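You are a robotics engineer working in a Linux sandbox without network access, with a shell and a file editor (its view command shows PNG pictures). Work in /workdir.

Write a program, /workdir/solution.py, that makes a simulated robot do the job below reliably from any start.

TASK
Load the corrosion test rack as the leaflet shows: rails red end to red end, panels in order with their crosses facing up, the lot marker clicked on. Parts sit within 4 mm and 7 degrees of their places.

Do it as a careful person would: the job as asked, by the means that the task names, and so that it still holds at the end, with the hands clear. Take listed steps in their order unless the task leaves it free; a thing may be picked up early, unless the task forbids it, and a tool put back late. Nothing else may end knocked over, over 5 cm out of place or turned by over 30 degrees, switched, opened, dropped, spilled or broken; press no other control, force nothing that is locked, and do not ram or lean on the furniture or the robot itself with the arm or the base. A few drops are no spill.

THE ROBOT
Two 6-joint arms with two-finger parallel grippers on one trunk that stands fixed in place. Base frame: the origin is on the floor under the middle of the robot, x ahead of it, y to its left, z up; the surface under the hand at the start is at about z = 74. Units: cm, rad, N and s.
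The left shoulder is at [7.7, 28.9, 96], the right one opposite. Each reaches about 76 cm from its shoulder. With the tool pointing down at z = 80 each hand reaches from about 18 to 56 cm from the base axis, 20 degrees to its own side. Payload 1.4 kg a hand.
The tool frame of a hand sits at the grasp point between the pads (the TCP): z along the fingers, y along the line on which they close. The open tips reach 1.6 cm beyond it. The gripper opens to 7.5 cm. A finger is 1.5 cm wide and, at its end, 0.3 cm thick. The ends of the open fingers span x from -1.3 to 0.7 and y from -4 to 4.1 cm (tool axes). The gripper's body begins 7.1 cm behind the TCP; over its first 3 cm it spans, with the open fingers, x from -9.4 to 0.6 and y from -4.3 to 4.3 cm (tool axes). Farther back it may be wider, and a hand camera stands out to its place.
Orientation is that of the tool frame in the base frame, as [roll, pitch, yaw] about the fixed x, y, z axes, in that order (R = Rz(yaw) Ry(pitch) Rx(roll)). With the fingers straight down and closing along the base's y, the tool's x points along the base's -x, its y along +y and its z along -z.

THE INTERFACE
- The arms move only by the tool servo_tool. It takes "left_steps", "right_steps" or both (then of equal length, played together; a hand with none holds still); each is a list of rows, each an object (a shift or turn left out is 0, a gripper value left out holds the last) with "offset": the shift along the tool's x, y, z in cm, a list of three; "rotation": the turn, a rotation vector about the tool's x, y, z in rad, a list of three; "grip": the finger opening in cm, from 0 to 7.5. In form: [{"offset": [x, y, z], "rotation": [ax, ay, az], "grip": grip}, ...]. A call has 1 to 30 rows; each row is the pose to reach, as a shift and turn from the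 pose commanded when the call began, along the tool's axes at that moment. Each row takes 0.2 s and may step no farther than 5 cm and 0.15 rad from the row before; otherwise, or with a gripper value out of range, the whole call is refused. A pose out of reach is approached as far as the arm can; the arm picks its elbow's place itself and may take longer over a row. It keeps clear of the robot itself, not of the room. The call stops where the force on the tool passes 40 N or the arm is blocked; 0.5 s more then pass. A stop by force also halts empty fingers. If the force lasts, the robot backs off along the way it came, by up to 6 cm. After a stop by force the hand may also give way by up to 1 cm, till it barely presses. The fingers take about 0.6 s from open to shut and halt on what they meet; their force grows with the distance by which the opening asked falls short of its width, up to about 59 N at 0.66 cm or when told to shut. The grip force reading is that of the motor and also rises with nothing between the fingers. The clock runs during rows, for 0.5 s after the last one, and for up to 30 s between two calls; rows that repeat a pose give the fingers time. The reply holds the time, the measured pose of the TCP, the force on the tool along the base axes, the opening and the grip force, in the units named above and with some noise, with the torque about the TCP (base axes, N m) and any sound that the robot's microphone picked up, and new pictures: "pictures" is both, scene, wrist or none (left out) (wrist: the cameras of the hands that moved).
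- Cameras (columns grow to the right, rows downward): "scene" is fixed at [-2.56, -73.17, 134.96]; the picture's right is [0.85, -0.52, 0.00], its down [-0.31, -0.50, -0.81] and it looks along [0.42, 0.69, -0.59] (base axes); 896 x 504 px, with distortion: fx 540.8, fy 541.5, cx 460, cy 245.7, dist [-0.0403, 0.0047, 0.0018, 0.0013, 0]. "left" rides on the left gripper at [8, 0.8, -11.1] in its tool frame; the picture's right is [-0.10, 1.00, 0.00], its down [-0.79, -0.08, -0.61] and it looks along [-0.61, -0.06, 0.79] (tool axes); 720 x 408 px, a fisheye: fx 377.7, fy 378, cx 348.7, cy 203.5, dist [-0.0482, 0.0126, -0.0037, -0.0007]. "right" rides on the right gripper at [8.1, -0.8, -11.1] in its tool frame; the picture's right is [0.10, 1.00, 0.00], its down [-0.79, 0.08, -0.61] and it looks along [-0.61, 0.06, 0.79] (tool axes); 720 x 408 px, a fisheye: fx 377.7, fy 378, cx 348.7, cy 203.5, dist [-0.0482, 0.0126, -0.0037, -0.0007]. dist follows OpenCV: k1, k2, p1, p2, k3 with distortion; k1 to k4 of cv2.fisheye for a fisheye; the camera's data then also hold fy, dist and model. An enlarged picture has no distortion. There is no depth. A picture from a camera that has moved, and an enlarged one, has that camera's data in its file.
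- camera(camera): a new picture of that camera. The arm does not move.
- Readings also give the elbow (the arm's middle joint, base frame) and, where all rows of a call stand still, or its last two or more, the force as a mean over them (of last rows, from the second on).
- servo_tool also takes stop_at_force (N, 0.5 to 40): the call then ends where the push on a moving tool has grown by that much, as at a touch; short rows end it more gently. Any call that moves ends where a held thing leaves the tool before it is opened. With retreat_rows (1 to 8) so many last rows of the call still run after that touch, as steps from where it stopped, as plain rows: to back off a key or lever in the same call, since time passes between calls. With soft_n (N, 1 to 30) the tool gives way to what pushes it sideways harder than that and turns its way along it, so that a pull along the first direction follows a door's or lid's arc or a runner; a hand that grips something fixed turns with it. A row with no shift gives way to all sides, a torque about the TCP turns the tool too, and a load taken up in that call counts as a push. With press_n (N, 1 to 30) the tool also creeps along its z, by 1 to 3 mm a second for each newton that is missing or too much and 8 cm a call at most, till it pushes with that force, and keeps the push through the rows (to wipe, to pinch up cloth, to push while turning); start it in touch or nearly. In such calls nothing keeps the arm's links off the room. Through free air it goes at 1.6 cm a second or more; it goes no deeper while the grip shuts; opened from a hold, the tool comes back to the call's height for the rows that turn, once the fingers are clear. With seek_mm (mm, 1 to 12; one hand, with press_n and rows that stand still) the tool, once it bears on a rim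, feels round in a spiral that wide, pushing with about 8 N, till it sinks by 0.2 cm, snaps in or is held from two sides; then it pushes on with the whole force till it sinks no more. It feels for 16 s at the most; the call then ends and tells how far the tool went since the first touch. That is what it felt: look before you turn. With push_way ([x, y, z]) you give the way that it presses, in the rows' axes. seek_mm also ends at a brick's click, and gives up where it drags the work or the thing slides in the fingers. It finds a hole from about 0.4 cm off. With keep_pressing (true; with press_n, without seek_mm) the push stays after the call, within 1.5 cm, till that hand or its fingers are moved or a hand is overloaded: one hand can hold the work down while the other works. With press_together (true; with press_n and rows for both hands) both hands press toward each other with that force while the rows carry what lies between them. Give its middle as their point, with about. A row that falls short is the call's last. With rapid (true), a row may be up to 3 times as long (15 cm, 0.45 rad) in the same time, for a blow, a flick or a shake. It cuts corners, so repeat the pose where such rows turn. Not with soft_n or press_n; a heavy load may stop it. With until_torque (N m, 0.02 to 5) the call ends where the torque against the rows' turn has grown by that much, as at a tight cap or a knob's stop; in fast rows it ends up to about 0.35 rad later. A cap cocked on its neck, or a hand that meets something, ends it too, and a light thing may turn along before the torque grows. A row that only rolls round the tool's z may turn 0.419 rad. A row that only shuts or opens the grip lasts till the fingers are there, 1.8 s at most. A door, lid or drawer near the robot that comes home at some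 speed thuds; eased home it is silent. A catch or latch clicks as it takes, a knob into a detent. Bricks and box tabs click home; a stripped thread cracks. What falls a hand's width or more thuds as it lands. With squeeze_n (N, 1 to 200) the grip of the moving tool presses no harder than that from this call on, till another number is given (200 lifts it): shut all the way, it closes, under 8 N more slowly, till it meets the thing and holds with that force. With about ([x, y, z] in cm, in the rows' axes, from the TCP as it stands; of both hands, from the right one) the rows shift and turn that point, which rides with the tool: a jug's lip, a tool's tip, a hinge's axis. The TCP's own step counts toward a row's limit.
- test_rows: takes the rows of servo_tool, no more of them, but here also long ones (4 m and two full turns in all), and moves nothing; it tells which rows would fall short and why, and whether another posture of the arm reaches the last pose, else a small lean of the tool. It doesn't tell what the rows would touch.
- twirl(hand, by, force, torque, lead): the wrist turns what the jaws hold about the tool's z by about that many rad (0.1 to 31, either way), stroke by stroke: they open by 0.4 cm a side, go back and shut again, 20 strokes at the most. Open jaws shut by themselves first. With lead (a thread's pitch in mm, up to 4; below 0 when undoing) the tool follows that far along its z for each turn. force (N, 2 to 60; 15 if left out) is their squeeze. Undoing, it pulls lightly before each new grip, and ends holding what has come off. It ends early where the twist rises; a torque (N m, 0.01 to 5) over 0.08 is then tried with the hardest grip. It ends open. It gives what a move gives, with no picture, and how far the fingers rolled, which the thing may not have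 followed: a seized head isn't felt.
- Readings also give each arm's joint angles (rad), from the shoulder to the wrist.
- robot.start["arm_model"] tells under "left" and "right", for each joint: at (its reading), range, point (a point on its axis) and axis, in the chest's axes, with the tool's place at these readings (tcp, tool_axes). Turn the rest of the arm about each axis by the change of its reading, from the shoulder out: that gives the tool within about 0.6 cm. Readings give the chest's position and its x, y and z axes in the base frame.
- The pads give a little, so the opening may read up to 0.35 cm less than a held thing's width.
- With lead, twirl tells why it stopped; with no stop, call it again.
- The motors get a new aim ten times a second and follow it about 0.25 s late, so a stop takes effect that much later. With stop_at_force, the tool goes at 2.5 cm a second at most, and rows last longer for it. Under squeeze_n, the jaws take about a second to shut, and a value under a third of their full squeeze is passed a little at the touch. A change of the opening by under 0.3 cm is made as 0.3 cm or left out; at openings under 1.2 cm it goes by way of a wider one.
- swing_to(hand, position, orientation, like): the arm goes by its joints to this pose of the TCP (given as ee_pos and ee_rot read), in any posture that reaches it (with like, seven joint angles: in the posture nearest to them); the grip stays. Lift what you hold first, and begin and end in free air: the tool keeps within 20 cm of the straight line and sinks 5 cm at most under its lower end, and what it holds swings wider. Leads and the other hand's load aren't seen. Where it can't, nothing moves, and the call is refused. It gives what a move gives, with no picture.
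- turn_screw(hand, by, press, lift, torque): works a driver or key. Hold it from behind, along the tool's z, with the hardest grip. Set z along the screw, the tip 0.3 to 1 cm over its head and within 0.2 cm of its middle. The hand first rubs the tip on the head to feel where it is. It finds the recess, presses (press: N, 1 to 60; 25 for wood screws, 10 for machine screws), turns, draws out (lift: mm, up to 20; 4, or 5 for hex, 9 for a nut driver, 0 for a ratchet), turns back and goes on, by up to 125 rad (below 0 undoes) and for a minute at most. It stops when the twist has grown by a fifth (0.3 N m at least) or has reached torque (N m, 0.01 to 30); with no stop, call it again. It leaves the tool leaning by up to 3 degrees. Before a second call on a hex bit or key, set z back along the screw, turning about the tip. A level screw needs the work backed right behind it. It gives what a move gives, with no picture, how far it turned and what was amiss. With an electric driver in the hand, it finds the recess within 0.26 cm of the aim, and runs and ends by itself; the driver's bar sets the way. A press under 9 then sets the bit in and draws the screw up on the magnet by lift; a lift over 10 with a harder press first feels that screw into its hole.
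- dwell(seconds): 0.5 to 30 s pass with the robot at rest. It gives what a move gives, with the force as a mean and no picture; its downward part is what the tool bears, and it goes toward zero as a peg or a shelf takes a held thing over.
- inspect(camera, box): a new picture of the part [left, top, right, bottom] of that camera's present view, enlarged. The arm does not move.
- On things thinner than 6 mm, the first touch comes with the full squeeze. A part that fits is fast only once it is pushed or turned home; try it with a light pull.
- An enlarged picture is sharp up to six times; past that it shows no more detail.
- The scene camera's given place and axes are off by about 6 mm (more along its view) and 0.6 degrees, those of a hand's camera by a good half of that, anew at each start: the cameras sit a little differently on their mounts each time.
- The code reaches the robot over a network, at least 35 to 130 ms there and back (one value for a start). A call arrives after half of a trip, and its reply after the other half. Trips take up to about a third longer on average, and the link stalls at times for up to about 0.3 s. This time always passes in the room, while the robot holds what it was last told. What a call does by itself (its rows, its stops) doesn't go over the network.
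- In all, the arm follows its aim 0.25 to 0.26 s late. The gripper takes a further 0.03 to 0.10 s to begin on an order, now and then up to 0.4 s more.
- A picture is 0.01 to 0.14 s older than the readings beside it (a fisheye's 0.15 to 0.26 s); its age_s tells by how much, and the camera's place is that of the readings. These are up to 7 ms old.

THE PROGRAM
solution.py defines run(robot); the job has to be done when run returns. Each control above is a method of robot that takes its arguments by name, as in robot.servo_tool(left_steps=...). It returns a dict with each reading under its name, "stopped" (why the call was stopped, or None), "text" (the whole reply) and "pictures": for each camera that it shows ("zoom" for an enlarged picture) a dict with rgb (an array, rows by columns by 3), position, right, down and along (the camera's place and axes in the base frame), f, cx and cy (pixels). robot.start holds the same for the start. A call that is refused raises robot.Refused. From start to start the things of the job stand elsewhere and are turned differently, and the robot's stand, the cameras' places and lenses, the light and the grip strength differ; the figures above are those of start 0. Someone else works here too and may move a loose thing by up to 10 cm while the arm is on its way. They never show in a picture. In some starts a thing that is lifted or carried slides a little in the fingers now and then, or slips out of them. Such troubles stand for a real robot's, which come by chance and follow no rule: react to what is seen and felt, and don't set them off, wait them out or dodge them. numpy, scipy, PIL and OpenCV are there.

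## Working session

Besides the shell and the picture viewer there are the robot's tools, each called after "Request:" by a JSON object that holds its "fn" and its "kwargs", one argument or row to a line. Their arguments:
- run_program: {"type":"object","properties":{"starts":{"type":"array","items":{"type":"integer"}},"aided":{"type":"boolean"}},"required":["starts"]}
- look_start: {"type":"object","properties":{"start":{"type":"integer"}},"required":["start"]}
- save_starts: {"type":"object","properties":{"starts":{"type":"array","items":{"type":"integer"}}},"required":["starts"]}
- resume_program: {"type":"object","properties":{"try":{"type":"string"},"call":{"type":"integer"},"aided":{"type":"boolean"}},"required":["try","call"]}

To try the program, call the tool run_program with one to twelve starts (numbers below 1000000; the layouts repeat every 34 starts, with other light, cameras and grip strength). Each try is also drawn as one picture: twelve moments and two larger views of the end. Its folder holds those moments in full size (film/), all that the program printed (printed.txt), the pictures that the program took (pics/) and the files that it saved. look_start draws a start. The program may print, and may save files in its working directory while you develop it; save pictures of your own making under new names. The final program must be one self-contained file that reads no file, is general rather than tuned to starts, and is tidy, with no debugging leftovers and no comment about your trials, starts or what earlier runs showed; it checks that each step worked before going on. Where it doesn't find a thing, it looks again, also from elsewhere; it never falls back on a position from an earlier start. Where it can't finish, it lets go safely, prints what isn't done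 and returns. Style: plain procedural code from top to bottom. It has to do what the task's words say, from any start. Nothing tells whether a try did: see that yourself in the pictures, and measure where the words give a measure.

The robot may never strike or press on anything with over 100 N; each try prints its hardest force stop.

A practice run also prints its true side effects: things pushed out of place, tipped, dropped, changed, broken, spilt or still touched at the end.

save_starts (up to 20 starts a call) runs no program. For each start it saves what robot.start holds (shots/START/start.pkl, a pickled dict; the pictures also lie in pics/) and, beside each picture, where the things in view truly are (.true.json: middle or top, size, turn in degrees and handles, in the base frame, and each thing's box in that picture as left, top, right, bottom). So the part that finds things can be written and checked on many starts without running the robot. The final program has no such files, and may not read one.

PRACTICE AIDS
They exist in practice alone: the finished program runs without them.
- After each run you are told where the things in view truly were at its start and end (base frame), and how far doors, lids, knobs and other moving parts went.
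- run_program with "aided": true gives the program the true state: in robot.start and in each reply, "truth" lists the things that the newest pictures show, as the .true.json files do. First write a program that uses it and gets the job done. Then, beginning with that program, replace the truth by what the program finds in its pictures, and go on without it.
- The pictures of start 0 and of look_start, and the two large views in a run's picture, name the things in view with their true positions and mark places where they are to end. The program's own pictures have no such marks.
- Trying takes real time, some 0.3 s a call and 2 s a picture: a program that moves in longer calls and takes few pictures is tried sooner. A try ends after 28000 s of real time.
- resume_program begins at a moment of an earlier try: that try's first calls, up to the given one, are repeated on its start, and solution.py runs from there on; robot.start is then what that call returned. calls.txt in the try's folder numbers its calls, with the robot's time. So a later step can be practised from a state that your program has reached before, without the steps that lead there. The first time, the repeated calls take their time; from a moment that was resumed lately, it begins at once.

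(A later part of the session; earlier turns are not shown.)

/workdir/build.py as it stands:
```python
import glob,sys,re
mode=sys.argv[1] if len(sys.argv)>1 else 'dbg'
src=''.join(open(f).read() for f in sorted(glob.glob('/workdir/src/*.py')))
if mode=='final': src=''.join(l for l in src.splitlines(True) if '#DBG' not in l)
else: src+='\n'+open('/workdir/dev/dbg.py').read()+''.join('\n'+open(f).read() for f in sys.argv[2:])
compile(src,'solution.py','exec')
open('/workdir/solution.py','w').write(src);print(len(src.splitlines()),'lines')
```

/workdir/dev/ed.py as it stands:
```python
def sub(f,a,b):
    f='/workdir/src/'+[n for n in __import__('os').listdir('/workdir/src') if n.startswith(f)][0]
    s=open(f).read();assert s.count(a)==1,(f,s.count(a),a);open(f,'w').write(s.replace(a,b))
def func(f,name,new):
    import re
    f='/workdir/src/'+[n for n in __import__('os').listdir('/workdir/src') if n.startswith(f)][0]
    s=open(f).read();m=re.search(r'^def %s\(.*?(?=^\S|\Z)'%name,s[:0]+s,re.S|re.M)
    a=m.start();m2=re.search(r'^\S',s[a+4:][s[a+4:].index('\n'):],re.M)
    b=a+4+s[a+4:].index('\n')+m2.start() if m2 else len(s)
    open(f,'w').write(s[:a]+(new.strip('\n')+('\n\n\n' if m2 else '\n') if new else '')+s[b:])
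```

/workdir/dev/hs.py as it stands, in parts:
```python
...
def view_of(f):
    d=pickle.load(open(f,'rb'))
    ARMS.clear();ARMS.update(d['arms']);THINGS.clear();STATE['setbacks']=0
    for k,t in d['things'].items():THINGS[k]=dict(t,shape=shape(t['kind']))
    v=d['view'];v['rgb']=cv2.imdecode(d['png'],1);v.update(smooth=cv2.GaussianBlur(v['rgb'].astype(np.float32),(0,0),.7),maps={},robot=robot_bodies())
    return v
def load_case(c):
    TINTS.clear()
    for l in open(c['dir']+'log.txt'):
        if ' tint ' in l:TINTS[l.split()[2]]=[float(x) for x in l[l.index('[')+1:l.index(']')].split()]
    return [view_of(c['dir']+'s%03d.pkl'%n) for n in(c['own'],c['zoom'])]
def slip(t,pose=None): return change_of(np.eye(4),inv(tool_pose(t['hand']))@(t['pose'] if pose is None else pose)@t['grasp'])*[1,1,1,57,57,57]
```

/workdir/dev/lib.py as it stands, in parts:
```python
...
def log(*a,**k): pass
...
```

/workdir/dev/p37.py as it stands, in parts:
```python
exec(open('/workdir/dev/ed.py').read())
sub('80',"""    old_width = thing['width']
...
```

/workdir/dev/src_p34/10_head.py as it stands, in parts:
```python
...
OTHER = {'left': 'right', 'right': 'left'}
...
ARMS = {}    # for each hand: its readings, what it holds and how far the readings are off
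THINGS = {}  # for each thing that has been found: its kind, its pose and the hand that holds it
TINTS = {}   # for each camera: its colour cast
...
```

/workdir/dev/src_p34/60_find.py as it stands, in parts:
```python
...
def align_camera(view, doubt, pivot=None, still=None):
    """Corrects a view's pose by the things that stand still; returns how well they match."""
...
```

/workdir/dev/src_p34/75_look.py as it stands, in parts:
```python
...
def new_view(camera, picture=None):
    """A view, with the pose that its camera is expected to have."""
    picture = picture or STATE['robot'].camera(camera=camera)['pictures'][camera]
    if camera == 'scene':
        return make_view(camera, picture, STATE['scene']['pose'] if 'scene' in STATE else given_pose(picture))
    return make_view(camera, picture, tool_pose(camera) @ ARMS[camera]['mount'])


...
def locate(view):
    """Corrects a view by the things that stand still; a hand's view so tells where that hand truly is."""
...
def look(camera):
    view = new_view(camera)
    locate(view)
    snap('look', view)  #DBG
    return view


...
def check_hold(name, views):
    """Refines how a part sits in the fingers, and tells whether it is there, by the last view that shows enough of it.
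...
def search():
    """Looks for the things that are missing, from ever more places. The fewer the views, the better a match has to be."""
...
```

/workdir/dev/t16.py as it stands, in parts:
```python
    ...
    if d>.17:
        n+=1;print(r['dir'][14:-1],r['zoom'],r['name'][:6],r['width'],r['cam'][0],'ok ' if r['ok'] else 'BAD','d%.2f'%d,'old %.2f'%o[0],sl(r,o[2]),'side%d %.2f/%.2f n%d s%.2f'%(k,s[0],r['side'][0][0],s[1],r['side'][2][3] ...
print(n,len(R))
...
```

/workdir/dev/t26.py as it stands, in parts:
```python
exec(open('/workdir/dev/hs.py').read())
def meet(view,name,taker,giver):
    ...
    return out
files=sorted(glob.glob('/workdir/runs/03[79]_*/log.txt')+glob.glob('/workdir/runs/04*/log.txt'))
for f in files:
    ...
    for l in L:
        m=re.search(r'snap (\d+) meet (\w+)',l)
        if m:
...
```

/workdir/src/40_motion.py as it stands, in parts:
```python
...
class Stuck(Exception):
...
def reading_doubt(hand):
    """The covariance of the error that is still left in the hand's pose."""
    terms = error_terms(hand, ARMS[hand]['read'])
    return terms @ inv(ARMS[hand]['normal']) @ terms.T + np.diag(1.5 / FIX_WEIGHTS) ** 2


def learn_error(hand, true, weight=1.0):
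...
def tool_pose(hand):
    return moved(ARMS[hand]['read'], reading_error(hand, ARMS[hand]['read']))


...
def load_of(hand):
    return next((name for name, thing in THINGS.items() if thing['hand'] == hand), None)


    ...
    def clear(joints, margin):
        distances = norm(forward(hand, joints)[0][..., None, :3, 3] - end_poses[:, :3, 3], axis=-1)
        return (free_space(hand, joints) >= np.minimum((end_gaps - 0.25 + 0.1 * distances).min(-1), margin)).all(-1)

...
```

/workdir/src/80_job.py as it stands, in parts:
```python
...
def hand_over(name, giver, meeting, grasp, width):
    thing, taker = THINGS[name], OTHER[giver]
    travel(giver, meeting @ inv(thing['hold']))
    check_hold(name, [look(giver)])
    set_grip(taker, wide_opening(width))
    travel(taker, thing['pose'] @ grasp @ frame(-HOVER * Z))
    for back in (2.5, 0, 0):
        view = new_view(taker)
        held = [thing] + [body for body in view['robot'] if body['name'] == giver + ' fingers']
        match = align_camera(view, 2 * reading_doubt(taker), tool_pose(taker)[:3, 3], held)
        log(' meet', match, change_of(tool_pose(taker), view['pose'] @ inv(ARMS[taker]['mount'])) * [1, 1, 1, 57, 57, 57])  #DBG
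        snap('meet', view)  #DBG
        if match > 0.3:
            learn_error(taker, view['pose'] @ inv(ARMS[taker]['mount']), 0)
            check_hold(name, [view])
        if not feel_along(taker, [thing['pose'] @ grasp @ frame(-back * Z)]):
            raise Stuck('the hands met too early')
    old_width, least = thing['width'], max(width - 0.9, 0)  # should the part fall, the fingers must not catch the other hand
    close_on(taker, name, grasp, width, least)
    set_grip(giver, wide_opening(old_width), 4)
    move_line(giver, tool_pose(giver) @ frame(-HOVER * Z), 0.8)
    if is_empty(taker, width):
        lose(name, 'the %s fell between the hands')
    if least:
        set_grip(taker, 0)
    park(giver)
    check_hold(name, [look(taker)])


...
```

```bash
cd /workdir && cat > dev/t27.py <<'EOF'
exec(open('/workdir/dev/hs.py').read())
import copy
def rel(taker,name): return inv(tool_pose(taker))@THINGS[name]['pose']
def go(d,n,taker,new):
    v=view_of(d+'s%03d.pkl'%n);v['pose']=tool_pose(taker)@ARMS[taker]['mount'];giver=OTHER[taker];name=load_of(giver);r0=rel(taker,name);loc=None
    doubt=2*reading_doubt(taker)
    if new:
        loc=locate(v);doubt=1.5*(reading_doubt(taker)+reading_doubt(giver))
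    r1=rel(taker,name)
    m=align_camera(v,doubt,tool_pose(taker)[:3,3],[THINGS[name]]+[b for b in v['robot'] if b['name']==giver+' fingers'])
    if m>0.3:
        learn_error(taker,v['pose']@inv(ARMS[taker]['mount']),0);check_hold(name,[v])
    return name,m,loc,(r1-r0)[:3,3],(rel(taker,name)-r0)[:3,3]
files=sorted(glob.glob('/workdir/runs/03[79]_*/log.txt')+glob.glob('/workdir/runs/04*/log.txt'))
for f in files:
    L=open(f).read().split('\n');d=f[:-7];TINTS.clear();last=-9
    for l in L:
        if ' tint ' in l:TINTS[l.split()[2]]=[float(x) for x in l[l.index('[')+1:l.index(']')].split()]
    for l in L:
        m=re.search(r'snap (\d+) meet (\w+)',l)
        if m:
            n=int(m.group(1));first=n!=last+1;last=n
            if not first and '292' not in d and '165' not in d:continue
            a,b=go(d,n,m.group(2),0),go(d,n,m.group(2),1)
            if norm(a[4]-b[4])>0.15 or min(a[1],b[1])<0.5 or not b[2]: print(d[14:-1],n,a[0][:6],'old %.2f'%a[1],a[4].round(1),'new %.2f'%b[1],b[2],b[3].round(1),b[4].round(1),flush=True)
EOF
python3 dev/t27.py 2>&1 | tail -40
```

```text
037_start105 134 black old 0.69 [-0.2 -0.  -0. ] new 0.70 False [0. 0. 0.] [-0.2 -0.   0. ]
037_start122 79 black old 0.19 [0. 0. 0.] new 0.21 True [-0.   0.1  0.1] [-0.   0.1  0.1]
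037_start122 84 black old 0.64 [ 0.1 -0.3  0. ] new 0.64 False [0. 0. 0.] [ 0.1 -0.3  0. ]
037_start98 51 copper old 0.20 [0. 0. 0.] new 0.22 True [-0.1 -0.1 -0.1] [-0.1 -0.1 -0.1]
037_start98 61 copper old 0.70 [-0.3 -0.2 -0.1] new 0.70 False [0. 0. 0.] [-0.3 -0.2 -0.1]
039_start165 15 first  old 0.46 [0.5 1.4 0.4] new 0.51 True [0.2 1.3 0.5] [0.3 1.6 0.5]
039_start165 16 first  old 0.32 [ 0.8 -0.1  0. ] new 0.62 True [-0.1 -0.2  0.3] [ 0.  -0.2  0.2]
039_start45 82 copper old 0.66 [0.2 0.  0.1] new 0.73 True [ 0.2 -0.   0.3] [ 0.2 -0.   0.4]
039_start45 87 copper old 0.60 [-0.3 -0.1 -0.1] new 0.61 True [-0.1 -0.1 -0.2] [-0.4 -0.  -0.3]
040_start45 53 zinc old 0.70 [ 0.2 -0.  -0.1] new 0.71 False [0. 0. 0.] [ 0.2 -0.  -0.1]
041_start233 74 black old 0.57 [ 0.1  0.1 -0.1] new 0.57 False [0. 0. 0.] [ 0.1  0.1 -0.1]
043_start258 84 black old 0.18 [0. 0. 0.] new 0.19 True [-0.   0.1  0. ] [-0.   0.1  0. ]
043_start258 89 black old 0.64 [-0.1 -0.2  0. ] new 0.65 False [0. 0. 0.] [-0.  -0.2  0. ]
043_start262 56 copper old 0.42 [-1.6  0.2  0.4] new 0.43 True [-0.1  0.2 -0.2] [-1.6  0.2  0.3]
043_start268 49 copper old 0.70 [-0.3  0.   0.1] new 0.71 False [0. 0. 0.] [-0.3  0.   0.2]
043_start268 54 copper old 0.43 [0.1 0.2 0. ] new 0.43 True [-0.   0.1  0.1] [0.1 0.2 0.1]
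043_start268 59 copper old 0.67 [-0.   0.1 -0. ] new 0.67 False [0. 0. 0.] [-0.   0.1 -0. ]
044_start292 76 black old 0.23 [0. 0. 0.] new 0.22 True [-0.2  0.1  0.1] [-0.2  0.1  0.1]
044_start292 77 black old 0.20 [0. 0. 0.] new 0.20 True [-0.1  0.2  0.1] [-0.1  0.2  0.1]
044_start292 79 black old 0.24 [0. 0. 0.] new 0.24 True [-0.1  0.1  0.1] [-0.1  0.1  0.1]
044_start292 80 black old 0.23 [0. 0. 0.] new 0.25 True [-0.1  0.2  0.2] [-0.1  0.2  0.2]
044_start292 81 black old 0.23 [0. 0. 0.] new 0.25 True [-0.1  0.2  0.2] [-0.1  0.2  0.2]
044_start302 52 copper old 0.44 [-0.1 -0.2 -0. ] new 0.45 True [-0.   0.  -0.1] [-0.1 -0.2 -0.1]
044_start302 57 copper old 0.45 [-0.1  0.2  0. ] new 0.46 True [-0.3  0.   0.2] [-0.2  0.2  0.2]
```

```bash
cd /workdir && cat > dev/p38.py <<'EOF'
exec(open('/workdir/dev/ed.py').read())
sub('80',"""        view = new_view(taker)
        held =""","""        view = look(taker)
        held =""")
sub('80',"""2 * reading_doubt(taker), tool_pose""","""1.5 * (reading_doubt(taker) + reading_doubt(giver)), tool_pose""")
EOF
python3 dev/p38.py && python3 build.py dbg
```

```text
2450 lines
```

Request:
{"fn": "run_program", "kwargs": {
  "starts": [326,239,240,242,244,245,247,248]
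}}

```text
start 326: the program ran to its end; ended at 974 s after 624 calls; force stops 0; side effects: none; picture: runs/045_start326/film.png
truly, at the start (base frame, cm): panel rack base middle [34.3, -1.8, 77.4], turned 91.0 degrees; slotted rail middle [40.7, -9.1, 76.7], turned -90.0 degrees; slotted rail middle [61.9, -11.5, 76.7], turned 89.0 degrees; zinc plated test panel middle [51.0, -36.2, 78.9], turned 180.0 degrees; copper plated test panel middle [58.3, 9.8, 78.9], turned 0.0 degrees; black oxide test panel middle [58.1, -28.2, 78.9], turned 180.0 degrees; blue painted test panel middle [51.4, 17.8, 78.9], turned 180.0 degrees; yellow painted test panel middle [44.1, -28.1, 78.9], turned 0.0 degrees; green painted test panel middle [44.3, 9.9, 78.9], turned 180.0 degrees; lot marker middle [35.2, -31.0, 76.1], turned 13.0 degrees; corrosion test kit board middle [48.2, -9.1, 75.3], turned -90.0 degrees; red banana plug middle [60.2, 29.5, 74.6], turned -90.0 degrees; black banana plug middle [60.2, -47.5, 74.6], turned -90.0 degrees; red banana plug middle [60.2, 33.5, 74.6], turned -90.0 degrees; black banana plug middle [60.2, -51.5, 74.6], turned -90.0 degrees; green banana plug middle [60.2, -56.0, 74.6], turned -90.0 degrees
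truly, at the end (base frame, cm): panel rack base middle [35.4, -2.0, 77.4], turned 89.0 degrees; slotted rail middle [36.9, -2.0, 78.2], turned 89.0 degrees; slotted rail middle [33.9, -2.0, 78.2], turned 89.0 degrees; zinc plated test panel middle [35.3, -10.2, 81.5], turned 89.0 degrees; copper plated test panel middle [35.2, -7.3, 81.5], turned 89.0 degrees; black oxide test panel middle [35.4, -4.4, 81.5], turned 89.0 degrees; blue painted test panel middle [35.5, -1.5, 81.5], turned 89.0 degrees; yellow painted test panel middle [35.5, 1.4, 81.5], turned 89.0 degrees; green painted test panel middle [35.5, 4.3, 81.5], turned 89.0 degrees; lot marker middle [35.5, 9.3, 79.9], turned -179.0 degrees
setback first rail the first rail did not go in
setback copper the copper or the base has shifted

start 239: the program ran to its end; ended at 321 s after 215 calls; force stops 0; side effects: none; picture: runs/045_start239/film.png
truly, at the start (base frame, cm): panel rack base middle [47.4, -9.0, 77.4], turned -91.0 degrees; slotted rail middle [37.9, -8.9, 76.7], turned -91.0 degrees; slotted rail middle [56.9, -9.1, 76.7], turned 89.0 degrees; zinc plated test panel middle [48.1, -36.0, 78.9], turned 179.0 degrees; copper plated test panel middle [55.6, 9.9, 78.9], turned -1.0 degrees; black oxide test panel middle [55.2, -28.1, 78.9], turned 179.0 degrees; blue painted test panel middle [48.7, 18.0, 78.9], turned 179.0 degrees; yellow painted test panel middle [41.2, -27.9, 78.9], turned -1.0 degrees; green painted test panel middle [41.6, 10.1, 78.9], turned 179.0 degrees; lot marker middle [43.9, -34.7, 76.1], turned 103.0 degrees; corrosion test kit board middle [45.4, -9.0, 75.3], turned -91.0 degrees; black banana plug middle [55.2, -47.5, 74.6],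 turned -90.0 degrees; red banana plug middle [55.2, 29.5, 74.6], turned -90.0 degrees; black banana plug middle [55.2, -51.5, 74.6], turned -90.0 degrees; green banana plug middle [55.2, -56.0, 74.6], turned -90.0 degrees; red banana plug middle [55.2, 33.5, 74.6], turned -90.0 degrees
truly, at the end (base frame, cm): panel rack base middle [47.4, -9.0, 77.4], turned -91.0 degrees; slotted rail middle [37.9, -8.9, 76.7], turned -91.0 degrees; slotted rail middle [46.0, -2.8, 79.6], turned -90.0 degrees; zinc plated test panel middle [48.1, -36.0, 78.9], turned 179.0 degrees; copper plated test panel middle [55.6, 10.0, 78.9], turned -1.0 degrees; black oxide test panel middle [55.2, -28.0, 78.9], turned 179.0 degrees; blue painted test panel middle [48.7, 18.0, 78.9], turned 179.0 degrees; yellow painted test panel middle [41.2, -27.9, 78.9], turned -1.0 degrees; green painted test panel middle [41.6, 10.1, 78.9], turned 179.0 degrees; lot marker middle [44.0, -34.6, 76.1], turned 47.0 degrees; yellow banana plug middle [55.2, 42.0, 74.6], turned -90.0 degrees; yellow banana plug middle [55.2, 38.0, 74.6], turned -90.0 degrees
setback first rail the hand met something above the first rail
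setback first rail the hand met something above the first rail
setback first rail the hand met something above the first rail
setback first rail the hand met something above the first rail
setback first rail the hand met something above the first rail
setback first rail the hand met something above the first rail
setback first rail the hand met something above the first rail
setback first rail the first rail lies otherwise than thought
setback first rail the first rail or the base has shifted
setback first rail the first rail does not sit right
Stopped: the first rail does not sit right. Not done: first rail, second rail, zinc, copper, black, blue, yellow, green, marker.

start 240: the program ran to its end; ended at 682 s after 454 calls; force stops 0; side effects: none; picture: runs/045_start240/film.png
truly, at the start (base frame, cm): panel rack base middle [42.2, -19.2, 77.4], turned -89.0 degrees; slotted rail middle [32.7, -19.3, 76.7], turned -89.0 degrees; slotted rail middle [51.7, -19.2, 76.7], turned 91.0 degrees; zinc plated test panel middle [43.5, -46.2, 78.9], turned -179.0 degrees; copper plated test panel middle [50.0, -0.2, 78.9], turned 1.0 degrees; black oxide test panel middle [50.4, -38.2, 78.9], turned -179.0 degrees; blue painted test panel middle [43.0, 7.8, 78.9], turned -179.0 degrees; yellow painted test panel middle [36.4, -38.3, 78.9], turned 1.0 degrees; green painted test panel middle [36.0, -0.3, 78.9], turned -179.0 degrees; lot marker middle [28.5, -39.3, 76.1], turned 97.0 degrees; corrosion test kit board middle [40.2, -19.3, 75.3], turned -89.0 degrees; yellow banana plug middle [50.2, 32.0, 74.6], turned -90.0 degrees; yellow banana plug middle [50.2, 28.0, 74.6], turned -90.0 degrees; red banana plug middle [50.2, 23.5,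 74.6], turned -90.0 degrees; red banana plug middle [50.2, 19.5, 74.6], turned -90.0 degrees
truly, at the end (base frame, cm): panel rack base middle [42.2, -19.3, 77.4], turned -89.0 degrees; slotted rail middle [40.7, -19.3, 78.2], turned -89.0 degrees; slotted rail middle [43.7, -19.3, 78.2], turned -89.0 degrees; zinc plated test panel middle [42.1, -11.0, 81.5], turned -89.0 degrees; copper plated test panel middle [42.1, -13.9, 81.5], turned -89.0 degrees; black oxide test panel middle [42.3, -16.8, 81.5], turned -89.0 degrees; blue painted test panel middle [42.2, -19.7, 81.5], turned -89.0 degrees; yellow painted test panel middle [42.3, -22.6, 81.5], turned -89.0 degrees; green painted test panel middle [42.4, -25.5, 81.5], turned -89.0 degrees; lot marker middle [42.3, -30.7, 79.9], turned -92.0 degrees; yellow banana plug middle [50.2, 32.0, 74.6], turned -90.0 degrees

start 242: the program ran to its end; ended at 734 s after 497 calls; force stops 0; side effects: none; picture: runs/045_start242/film.png
truly, at the start (base frame, cm): panel rack base middle [36.7, -19.0, 77.4], turned -90.0 degrees; slotted rail middle [27.2, -19.0, 76.7], turned -90.0 degrees; slotted rail middle [46.2, -19.0, 76.7], turned 90.0 degrees; zinc plated test panel middle [37.8, -46.0, 78.9], turned -180.0 degrees; copper plated test panel middle [44.6, 0.0, 78.9], turned 0.0 degrees; black oxide test panel middle [44.8, -38.0, 78.9], turned -180.0 degrees; blue painted test panel middle [37.6, 8.0, 78.9], turned -180.0 degrees; yellow painted test panel middle [30.8, -38.0, 78.9], turned 0.0 degrees; green painted test panel middle [30.6, 0.0, 78.9], turned -180.0 degrees; lot marker middle [25.0, -45.2, 76.1], turned 155.0 degrees; corrosion test kit board middle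 [34.7, -19.0, 75.3], turned -90.0 degrees; red banana plug middle [45.2, 19.5, 74.6], turned -90.0 degrees; red banana plug middle [45.2, 23.5, 74.6], turned -90.0 degrees; leaflet middle [65.3, -17.3, 87.3], turned -82.0 degrees; yellow banana plug middle [45.2, 28.0, 74.6], turned -90.0 degrees; yellow banana plug middle [45.2, 32.0, 74.6], turned -90.0 degrees
truly, at the end (base frame, cm): panel rack base middle [36.7, -18.9, 77.4], turned -90.0 degrees; slotted rail middle [35.2, -18.9, 78.2], turned -90.0 degrees; slotted rail middle [38.2, -18.9, 78.2], turned -90.0 degrees; zinc plated test panel middle [36.6, -10.7, 81.5], turned -90.0 degrees; copper plated test panel middle [36.6, -13.6, 81.5], turned -90.0 degrees; black oxide test panel middle [36.7, -16.5, 81.5], turned -90.0 degrees; blue painted test panel middle [36.8, -19.4, 81.5], turned -90.0 degrees; yellow painted test panel middle [36.7, -22.3, 81.5], turned -90.0 degrees; green painted test panel middle [36.8, -25.2, 81.5], turned -90.0 degrees; lot marker middle [36.8, -30.3, 79.9], turned -93.0 degrees; yellow banana plug middle [45.2, 32.0, 74.6], turned -90.0 degrees; yellow banana plug middle [45.2, 28.0, 74.6], turned -90.0 degrees

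start 244: the program ran to its end; ended at 801 s after 500 calls; force stops 0; side effects: none; picture: runs/045_start244/film.png
truly, at the start (base frame, cm): panel rack base middle [46.6, -13.3, 77.4], turned -91.0 degrees; slotted rail middle [37.1, -13.2, 76.7], turned -91.0 degrees; slotted rail middle [56.1, -13.4, 76.7], turned 89.0 degrees; zinc plated test panel middle [47.3, -40.3, 78.9], turned 179.0 degrees; copper plated test panel middle [54.9, 5.6, 78.9], turned -1.0 degrees; black oxide test panel middle [54.4, -32.4, 78.9], turned 179.0 degrees; blue painted test panel middle [48.0, 13.7, 78.9], turned 179.0 degrees; yellow painted test panel middle [40.4, -32.2, 78.9], turned -1.0 degrees; green painted test panel middle [40.9, 5.8, 78.9], turned 179.0 degrees; lot marker middle [26.0, -22.9, 74.9], turned -149.0 degrees; corrosion test kit board middle [44.6, -13.2, 75.3], turned -91.0 degrees; red banana plug middle [55.2, 24.5, 74.6], turned -90.0 degrees; red banana plug middle [55.2, 28.5, 74.6], turned -90.0 degrees; yellow banana plug middle [55.2, 33.0, 74.6], turned -90.0 degrees; yellow banana plug middle [55.2, 37.0, 74.6], turned -90.0 degrees
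truly, at the end (base frame, cm): panel rack base middle [46.6, -13.3, 77.4], turned -91.0 degrees; slotted rail middle [48.2, -13.4, 78.2], turned -91.0 degrees; slotted rail middle [45.2, -13.3, 78.2], turned -91.0 degrees; zinc plated test panel middle [46.6, -5.1, 81.5], turned -91.0 degrees; copper plated test panel middle [46.8, -8.0, 81.5], turned -91.0 degrees; black oxide test panel middle [46.8, -10.9, 81.5], turned -91.0 degrees; blue painted test panel middle [46.7, -13.8, 81.5], turned -91.0 degrees; yellow painted test panel middle [46.7, -16.7, 81.5], turned -91.0 degrees; green painted test panel middle [46.8, -19.6, 81.5], turned -91.0 degrees; lot marker middle [46.5, -24.7, 79.9], turned -14.0 degrees

start 245: the program ran to its end; ended at 739 s after 484 calls; force stops 0; side effects: none; picture: runs/045_start245/film.png
truly, at the start (base frame, cm): panel rack base middle [39.8, -24.0, 77.4], turned -92.0 degrees; slotted rail middle [27.9, -18.7, 76.7], turned -91.0 degrees; slotted rail middle [49.8, -18.9, 76.7], turned 91.0 degrees; zinc plated test panel middle [37.9, -45.9, 78.9], turned 179.0 degrees; copper plated test panel middle [45.8, -0.1, 78.9], turned -1.0 degrees; black oxide test panel middle [45.1, -38.1, 78.9], turned 179.0 degrees; blue painted test panel middle [39.0, 8.1, 78.9], turned 179.0 degrees; yellow painted test panel middle [31.1, -37.8, 78.9], turned -1.0 degrees; green painted test panel middle [31.8, 0.2, 78.9], turned 179.0 degrees; lot marker middle [24.4, -45.7, 76.1], turned -124.0 degrees; corrosion test kit board middle [35.4, -18.9, 75.3], turned -91.0 degrees; red banana plug middle [45.2, 19.5, 74.6], turned -90.0 degrees; red banana plug middle [45.2, 23.5, 74.6], turned -90.0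 degrees; yellow banana plug middle [45.2, 28.0, 74.6], turned -90.0 degrees; yellow banana plug middle [45.2, 32.0, 74.6], turned -90.0 degrees; leaflet middle [65.4, -9.8, 87.3], turned -94.0 degrees
truly, at the end (base frame, cm): panel rack base middle [39.8, -23.9, 77.4], turned -92.0 degrees; slotted rail middle [38.3, -23.9, 78.2], turned -92.0 degrees; slotted rail middle [41.3, -24.0, 78.2], turned -92.0 degrees; zinc plated test panel middle [40.3, -15.7, 81.5], turned -92.0 degrees; copper plated test panel middle [40.2, -18.6, 81.5], turned -92.0 degrees; black oxide test panel middle [40.0, -21.5, 81.5], turned -92.0 degrees; blue painted test panel middle [39.8, -24.4, 81.5], turned -92.0 degrees; yellow painted test panel middle [39.7, -27.3, 81.5], turned -92.0 degrees; green painted test panel middle [39.6, -30.2, 81.5], turned -92.0 degrees; lot marker middle [39.4, -35.3, 79.9], turned -137.0 degrees; yellow banana plug middle [45.2, 32.0, 74.6], turned -90.0 degrees; yellow banana plug middle [45.2, 28.0, 74.6], turned -90.0 degrees

start 247: the program ran to its end; ended at 709 s after 481 calls; force stops 0; side effects: none; picture: runs/045_start247/film.png
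truly, at the start (base frame, cm): panel rack base middle [42.5, -13.8, 77.4], turned -92.0 degrees; slotted rail middle [33.0, -13.5, 76.7], turned -92.0 degrees; slotted rail middle [54.7, -9.5, 76.7], turned -87.0 degrees; zinc plated test panel middle [42.6, -40.9, 78.9], turned 178.0 degrees; copper plated test panel middle [51.1, 4.9, 78.9], turned -2.0 degrees; black oxide test panel middle [49.9, -33.1, 78.9], turned 178.0 degrees; blue painted test panel middle [44.3, 13.1, 78.9], turned 178.0 degrees; yellow painted test panel middle [35.9, -32.6, 78.9], turned -2.0 degrees; green painted test panel middle [37.1, 5.3, 78.9], turned 178.0 degrees; lot marker middle [26.0, -47.0, 76.1], turned -74.0 degrees; corrosion test kit board middle [40.5, -13.8, 75.3], turned -92.0 degrees; red banana plug middle [50.2, 24.5, 74.6], turned -90.0 degrees; red banana plug middle [50.2, 28.5, 74.6], turned -90.0 degrees; yellow banana plug middle [50.2, 33.0, 74.6], turned -90.0 degrees; yellow banana plug middle [50.2, 37.0, 74.6], turned -90.0 degrees; leaflet middle [71.1, -10.6, 87.3], turned -94.0 degrees
truly, at the end (base frame, cm): panel rack base middle [42.5, -13.7, 77.4], turned -92.0 degrees; slotted rail middle [44.0, -13.8, 78.2], turned -92.0 degrees; slotted rail middle [41.1, -13.7, 78.2], turned -92.0 degrees; zinc plated test panel middle [42.8, -5.5, 81.5], turned -92.0 degrees; copper plated test panel middle [42.8, -8.4, 81.5], turned -92.0 degrees; black oxide test panel middle [42.7, -11.3, 81.5], turned -92.0 degrees; blue painted test panel middle [42.6, -14.2, 81.5], turned -92.0 degrees; yellow painted test panel middle [42.5, -17.1, 81.5], turned -92.0 degrees; green painted test panel middle [42.5, -20.0, 81.5], turned -92.0 degrees; lot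 marker middle [42.2, -25.1, 79.9], turned -134.0 degrees; black banana plug middle [50.2, -56.5, 74.6], turned -90.0 degrees; black banana plug middle [50.2, -52.5, 74.6], turned -90.0 degrees; green banana plug middle [50.2, -61.0, 74.6], turned -90.0 degrees; green banana plug middle [50.2, -65.0, 74.6], turned -90.0 degrees; yellow banana plug middle [50.2, 37.0, 74.6], turned -90.0 degrees; yellow banana plug middle [50.2, 33.0, 74.6], turned -90.0 degrees

start 248: the program ran to its end; ended at 721 s after 492 calls; force stops 0; side effects: none; picture: runs/045_start248/film.png
truly, at the start (base frame, cm): panel rack base middle [42.3, -15.0, 77.4], turned -89.0 degrees; slotted rail middle [32.8, -15.2, 76.7], turned -89.0 degrees; slotted rail middle [51.8, -14.8, 76.7], turned 91.0 degrees; zinc plated test panel middle [43.8, -42.0, 78.9], turned -179.0 degrees; copper plated test panel middle [50.0, 4.2, 78.9], turned 1.0 degrees; black oxide test panel middle [50.7, -33.8, 78.9], turned -179.0 degrees; blue painted test panel middle [42.8, 12.0, 78.9], turned -179.0 degrees; yellow painted test panel middle [36.7, -34.1, 78.9], turned 1.0 degrees; green painted test panel middle [36.0, 3.9, 78.9], turned -179.0 degrees; lot marker middle [31.1, -47.5, 76.1], turned 3.0 degrees; red banana plug middle [50.2, 24.5, 74.6], turned -90.0 degrees; red banana plug middle [50.2, 28.5, 74.6], turned -90.0 degrees; corrosion test kit board middle [40.3, -15.0, 75.3], turned -89.0 degrees; yellow banana plug middle [50.2, 33.0, 74.6], turned -90.0 degrees; black banana plug middle [50.2, -52.5, 74.6], turned -90.0 degrees; black banana plug middle [50.2, -56.5, 74.6], turned -90.0 degrees
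truly, at the end (base frame, cm): panel rack base middle [42.4, -15.0, 77.4], turned -89.0 degrees; slotted rail middle [43.9, -15.0, 78.2], turned -89.0 degrees; slotted rail middle [40.9, -15.0, 78.2], turned -89.0 degrees; zinc plated test panel middle [42.3, -6.8, 81.5], turned -89.0 degrees; copper plated test panel middle [42.2, -9.7, 81.5], turned -89.0 degrees; black oxide test panel middle [42.4, -12.6, 81.5], turned -89.0 degrees; blue painted test panel middle [42.6, -15.5, 81.5], turned -89.0 degrees; yellow painted test panel middle [42.6, -18.4, 81.5], turned -89.0 degrees; green painted test panel middle [42.5, -21.3, 81.5], turned -89.0 degrees; lot marker middle [42.6, -26.4, 79.9], turned -112.0 degrees; black banana plug middle [50.2, -56.5, 74.6], turned -90.0 degrees; black banana plug middle [50.2, -52.5, 74.6], turned -90.0 degrees; green banana plug middle [50.2, -61.0, 74.6], turned -90.0 degrees; green banana plug middle [50.2, -65.0, 74.6], turned -90.0 degrees; yellow banana plug middle [50.2, 37.0, 74.6], turned -90.0 degrees; yellow banana plug middle [50.2, 33.0, 74.6], turned -90.0 degrees
```

```bash
cd /workdir; sed -e 's/ cpu.*//' -e 's/  */ /g' runs/045_start239/log.txt | grep -v -E "THING (zinc|copper|black|blue|yellow|green)|marks|guess|match (zinc|copper|black|blue|yellow|green|marker)" | cut -c1-140 | awk '/STEP/{n++} n<=2' | tail -62
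```

```text
 24.9 holder yellow 0.85 True
 24.9 holder green 0.8 True
 24.9 zoom scene 0.51 [ 0.02 0.06 -0.09]
 24.9 snap 5 zoom scene
 24.9 zoom scene 0.54 [ 0.04 0.06 -0.05]
 24.9 snap 6 zoom scene
 24.9 THING board [49.62 -2.92 75.6 ] [ 0. 0. -0.84] False 0.0
 24.9 THING leaflet [78.46 -8.81 81. ] [ 0.01 0. -3.33] False 0.0
 24.9 THING base [49.34 -3.82 77.33] [ 0.86 0.55 -89.71] False 0.0
 24.9 THING first rail [59.04 -3.04 77.06] [ 0.08 -0.06 89.44] False 0.0
 24.9 THING second rail [39.75 -2.86 76.95] [ 0.01 -0.01 -90.59] False 0.0
 24.9 THING marker [ 45.78 -29.54 76.1 ] [-103.49 38.63 103.49] True [ 4. -2.]
 24.9 STEP first rail pick right 5.47 0.8 [ 0.5 0. -0.87 -0.13 0. 2.56]
 46.7 grip right 2.6 None op 2.62 F [-2.2 -2.3 1.1] 0.0
 53.3 servo right 28 F [-2.3 1.4 0.1] op 2.62 lag [-0.12 0. -0. 0.06 0.35 0.05]
 57.9 servo right 19 F [-7.2 -1.6 0. ] op 2.62 lag [ 0. -0.03 -0.08 -0.24 -0.08 0.1 ]
 57.9 locate right 0.4 [ 1.63 3.33 0.46 0.02 -2.67 -0.94]
 57.9 locate right 0.22 [ -4.6 -0.29 29.26 12.61 -34.09 -2.56]
 57.9 locate right 0.35 [ 0.13 4.54 7. 0.41 -0.88 -2.34]
 57.9 snap 7 look right
 57.9 match first rail edges 0.08 0.32 274.0 colours 0.23 30 [-1.28 -0.34 -0. 0.16 -1.05 -2.71]
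 57.9 zoom scene 0.55 [-0.01 0.05 -0.05]
 57.9 snap 8 zoom scene
 57.9 match first rail edges 0.74 0.86 321.0 colours 0.94 133 [-0.02 0.08 0. 1.03 -0.06 0.85]
 61.2 servo right 5 F [-12.5 -1.9 2.1] op 2.62 lag [ 0.04 -0.03 -0.03 0.04 0.15 0.11]
 61.2 locate right 0.19 [ 2.59 1.71 10.92 3.92 -11.71 -3.29]
 61.2 locate right 0.22 [ -2.63 4.76 27.58 2.1 -36.02 3.29]
 61.2 locate right 0.32 [ 4.25 -0.6 12.57 2.66 -15.19 -5.61]
 61.2 snap 9 look right
 61.2 match first rail edges 0.1 0.28 231.0 colours 0.27 26 [-1.17 -0.54 -0.03 0.39 -0.22 2.15]
 61.2 zoom scene 0.52 [-0.03 0.04 -0.03]
 61.2 snap 10 zoom scene
 61.2 match first rail edges 0.85 0.86 166.0 colours 0.88 91 [ 0. 0.03 0. 0.02 0. -0.05]
 63.9 servo right 3 F [1.8 0.8 1.8] op 2.62 lag [ 0.02 0.12 0.25 0.25 -0.25 0.08]
 65.1 servo right 2 F [-6.2 -2.4 4.5] op 2.62 lag [ 0.01 0.28 0.65 1.05 -0.17 0.23]
 65.1 SETBACK the hand met something above the first rail
 67.7 servo right 7 F [ 2.6 -0.4 -0.9] op 2.62 lag [-0.02 -0.01 -0.22 -0.1 -0.15 0.08]
 67.7 STEP first rail pick right 5.5 0.8 [ 0.5 0. -0.87 -0.13 0. 2.56]
 69.8 grip right 2.6 None op 2.62 F [ 2.5 0.5 -1.1] 0.1
 71.1 servo right 2 F [-0.8 -0.6 -0.4] op 2.62 lag [-0.15 0.01 -0.11 0.23 0.4 -0.09]
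 71.1 locate right 0.19 [ 1.33 -0.17 16.53 3.02 -19.75 -3.77]
 71.1 locate right 0.22 [ -0.18 1.95 27.41 3.13 -27.75 1.19]
 71.1 locate right 0.31 [-2.16 4.31 7.9 1.8 -7.3 -1.28]
 71.1 snap 11 look right
 71.1 match first rail edges 0.08 0.37 269.8 colours 0.44 25 [-1.96 -0.29 -0.02 -0.11 0.16 0.87]
 71.1 zoom scene 0.55 [-0.02 0.04 -0.06]
 71.1 snap 12 zoom scene
 71.1 match first rail edges 0.87 0.87 301.0 colours 0.92 129 [0.02 0.01 0. 0.02 0. 0.04]
 74.2 servo right 5 F [-4.5 -1.3 0.8] op 2.62 lag [-0.02 0.1 0.18 0.12 0. -0.02]
 74.2 locate right 0.21 [ 4.47 0.32 15.25 3.9 -18.67 -2.51]
 74.2 locate right 0.23 [ 2.45 4.39 27.67 0.42 -28.88 2.88]
 74.2 locate right 0.25 [ 1.42 0.87 13.97 5.09 -7.96 -3.9 ]
 74.2 snap 13 look right
 74.2 match first rail edges 0.1 0.27 240.4 colours 0.19 26 [-1.2 -0.41 0. 0.04 -0.48 2.82]
 74.2 zoom scene 0.53 [-0.02 0.03 -0.04]
 74.2 snap 14 zoom scene
 74.2 match first rail edges 0.85 0.85 175.0 colours 0.9 94 [ 0.01 0.02 0. 0.02 0. -0.01]
 76.7 servo right 2 F [-3.7 -1.2 0.7] op 2.62 lag [-0.03 0.02 0.14 0.02 0. -0. ]
 78.1 servo right 3 F [-0.2 -1.5 4.7] op 2.62 lag [ 0.03 0.07 0.53 0.62 -0.01 0.02]
 79.5 servo right 3 F [-5.1 -3.6 8. ] op 2.63 lag [-0.01 0.13 0.96 1.37 0.14 0.14]
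 79.5 SETBACK the hand met something above the first rail
 82.3 servo right 8 F [ 2.8 0.3 -0.3] op 2.62 lag [ 0.01 -0.05 -0.19 -0.45 -0.08 0.03]
```

```bash
cd /workdir && sed -e 's/ cpu.*//' -e 's/  */ /g' runs/045_start239/log.txt | head -34 | cut -c1-130; sed -n '/^def register/,/^def spot_leaflet/p' src/60_find.py; ./sm 045 239:1 239:7; ls runs/045_start239/pics | head -12
```

```text
 1.6 grip left 2.5 None op 2.46 F [ 1.1 -0.2 0. ] 0.1
 1.6 mount left 2.5 [0.69] [ 8.33 0.56 -11.21]
 3.4 grip left 7.5 None op 7.5 F [-1.1 0. -0.4] 0.0
 3.4 mount left 7.5 [0.78] [ 8.52 0.56 -11.58]
 5.1 grip right 2.5 None op 2.53 F [-0.2 -0.1 0.1] 0.0
 5.1 mount right 2.5 [0.74] [ 7.9 -0.59 -11.3 ]
 6.9 grip right 7.5 None op 7.48 F [ 1. -0.1 1. ] 0.2
 6.9 mount right 7.5 [0.79] [ 7.91 -0.6 -11.33]
 6.9 board [0.48, 0.33] [47.58 -2.82 75.21] [-0. -0. -0.02]
 11.1 servo left 8 F [ 3.2 -0.2 3.1] op 7.5 lag [-0.09 -0.03 0.05 0.02 0.23 0.1 ]
 13.2 servo right 6 F [ 1.2 -0.7 -1.1] op 7.48 lag [ 0.09 0.04 -0.14 0.09 0.34 0.11]
 13.2 board [0.53, 0.35] [47.38 -2.89 75.21] [-0. -0. -0.02]
 13.2 register 0.6 [ 0. 0. -0.32 0.02 0.01 0.07]
 13.2 locate scene 0.57 
 13.2 locate scene 0.58 
 13.2 locate scene 0.57 
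 13.2 tint scene [-0.01 -0.02 0. ] 34
 13.2 locate left 0.67 [ 1.62 5.9 -0.11 -0.53 2.5 -1.1 ]
 13.2 tint left [-0.01 0.02 0. ] 721
 13.2 locate right 0.35 [-0.87 1.17 1.61 8.12 -4.87 -0.16]
 13.2 locate right 0.36 [ 1.75 -0.92 2.51 10.6 -0.43 1.1 ]
 13.2 locate right 0.37 [-0.68 0.81 2.06 8.43 -4.14 0.12]
 13.2 leaflet 0.73 [22.62 -5.1 -1.19] [ 0. 0. -0.06]
 20.3 servo left 10 F [-2.2 -2.6 -0.3] op 7.5 lag [ 0.07 -0.08 0.01 0.09 -0.06 -0.09]
 24.9 servo right 19 F [ 1.8 2.8 -1.1] op 7.48 lag [ 0.03 -0.09 0.12 -0.2 -0.12 0.19]
 24.9 locate scene 0.57 
 24.9 locate scene 0.57 
 24.9 locate scene 0.56 
 24.9 snap 1 look scene
 24.9 zoom scene 0.38 [0.01 0.32 0.4 ]
 24.9 snap 2 zoom scene
 24.9 zoom scene 0.42 [ 0.23 -0.07 0.02]
 24.9 snap 3 zoom scene
 24.9 zoom scene 0.4 [0.08 0.19 0.28]
def register(scene):
    """Aligns the scene camera with the board and the panels on it. Parallel edges can mislead a fit, so the best of many counts."""
    board, best = THINGS['board']['pose'], (0, scene['pose'])
    still = [THINGS['board']] + [new_thing(name, board @ frame((x, y, 0))) for name, (x, y) in zip(PANELS, PANEL_HOLDERS)]
    for _ in range(14):
        trial = dict(scene, pose=about(board[:3, 3], RANDOM.normal(size=6) * (0.4, 0.4, 0, 0, 0, 0.02)) @ best[1])
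        best = max(best, (align_camera(trial, doubt_of(0.4, 0.005), still=still), trial['pose']), key=lambda result: result[0])
    THINGS['board']['pose'] = frame((*board[:2, 3], BOARD_Z), turn_of(scene['given'] @ inv(best[1]) @ board) * Z)
    scene['pose'] = THINGS['board']['pose'] @ inv(board) @ best[1]
    log('register', best[0], change_of(board, THINGS['board']['pose']) * 57)  #DBG


def outline_scores(views, maps, face, rim, poses):
    """How well each pose has a face on the colour that the maps show, and the rim around it off that colour."""
    scores = 0
    for view, colour in zip(views, maps):
        for points, sign in ((face, 1), (rim, -1)):
            pixels = project(view, apply(poses, points))
            scores = scores + sign * (sample(colour, pixels) * inside(view, pixels)).sum(1)
    return scores


def spot_board(views):
    """Finds the board by its wood colour, then by its edges and holders."""
    face = np.array([(x, y, 0) for x in np.linspace(-14.5, 14.5, 7) for y in np.linspace(-33.5, 33.5, 13)])
    rim = [(x, y, 0) for x in np.linspace(-17.5, 17.5, 9) for y in (-37, 37)]
    rim = np.array(rim + [(x, y, 0) for x in (-18, 18) for y in np.linspace(-35, 35, 15)])
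    maps = [cv2.GaussianBlur(painted(view, 'wood') - 0.8 * painted(view, 'table'), (0, 0), 3) * (2 - view['fisheye']) for view in views]
    tries = RANDOM.uniform((20, -45, -np.pi / 2), (70, 45, np.pi / 2), (6000, 3))
    for noise in (3, 1.5, 0.7, 0.3, 0.15):
        scores = in_parts(lambda part: outline_scores(views, maps, face, rim, part), frame(tries * (1, 1, 0) + BOARD_Z * Z, tries * Z))
        best = tries[np.argsort(-scores)[:20]]
        tries = np.repeat(best, 40, 0) + RANDOM.normal(size=(800, 3)) * (noise, noise, noise / 30)
    results = []
    for half_turn in (0, np.pi):
        THINGS['board'] = new_thing('board', frame((*best[0, :2], BOARD_Z), (best[0, 2] + half_turn) * Z))
        adjust(views[:1], THINGS['board'], 1.0, 0.03)
        matches = [align_camera(dict(view, camera=None), doubt_of(0.8, 0.04 if view['fisheye'] else 0.012)) for view in views]
        results.append((np.mean(sorted(matches)[-2:]), THINGS.pop('board')))
    match, board = max(results, key=lambda result: result[0])
    log('board', [round(float(result[0]), 2) for result in results], board['pose'][:3, 3], turn_of(board['pose']))  #DBG
    if match > 0.5:
        THINGS['board'] = board
        register(views[0])
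    return match > 0.5


def spot_leaflet(views):
000_left.json
000_left.png
000_right.json
000_right.png
000_scene.json
000_scene.png
002_left.json
002_left.png
004_left.json
004_left.png
007_right.json
007_right.png
```

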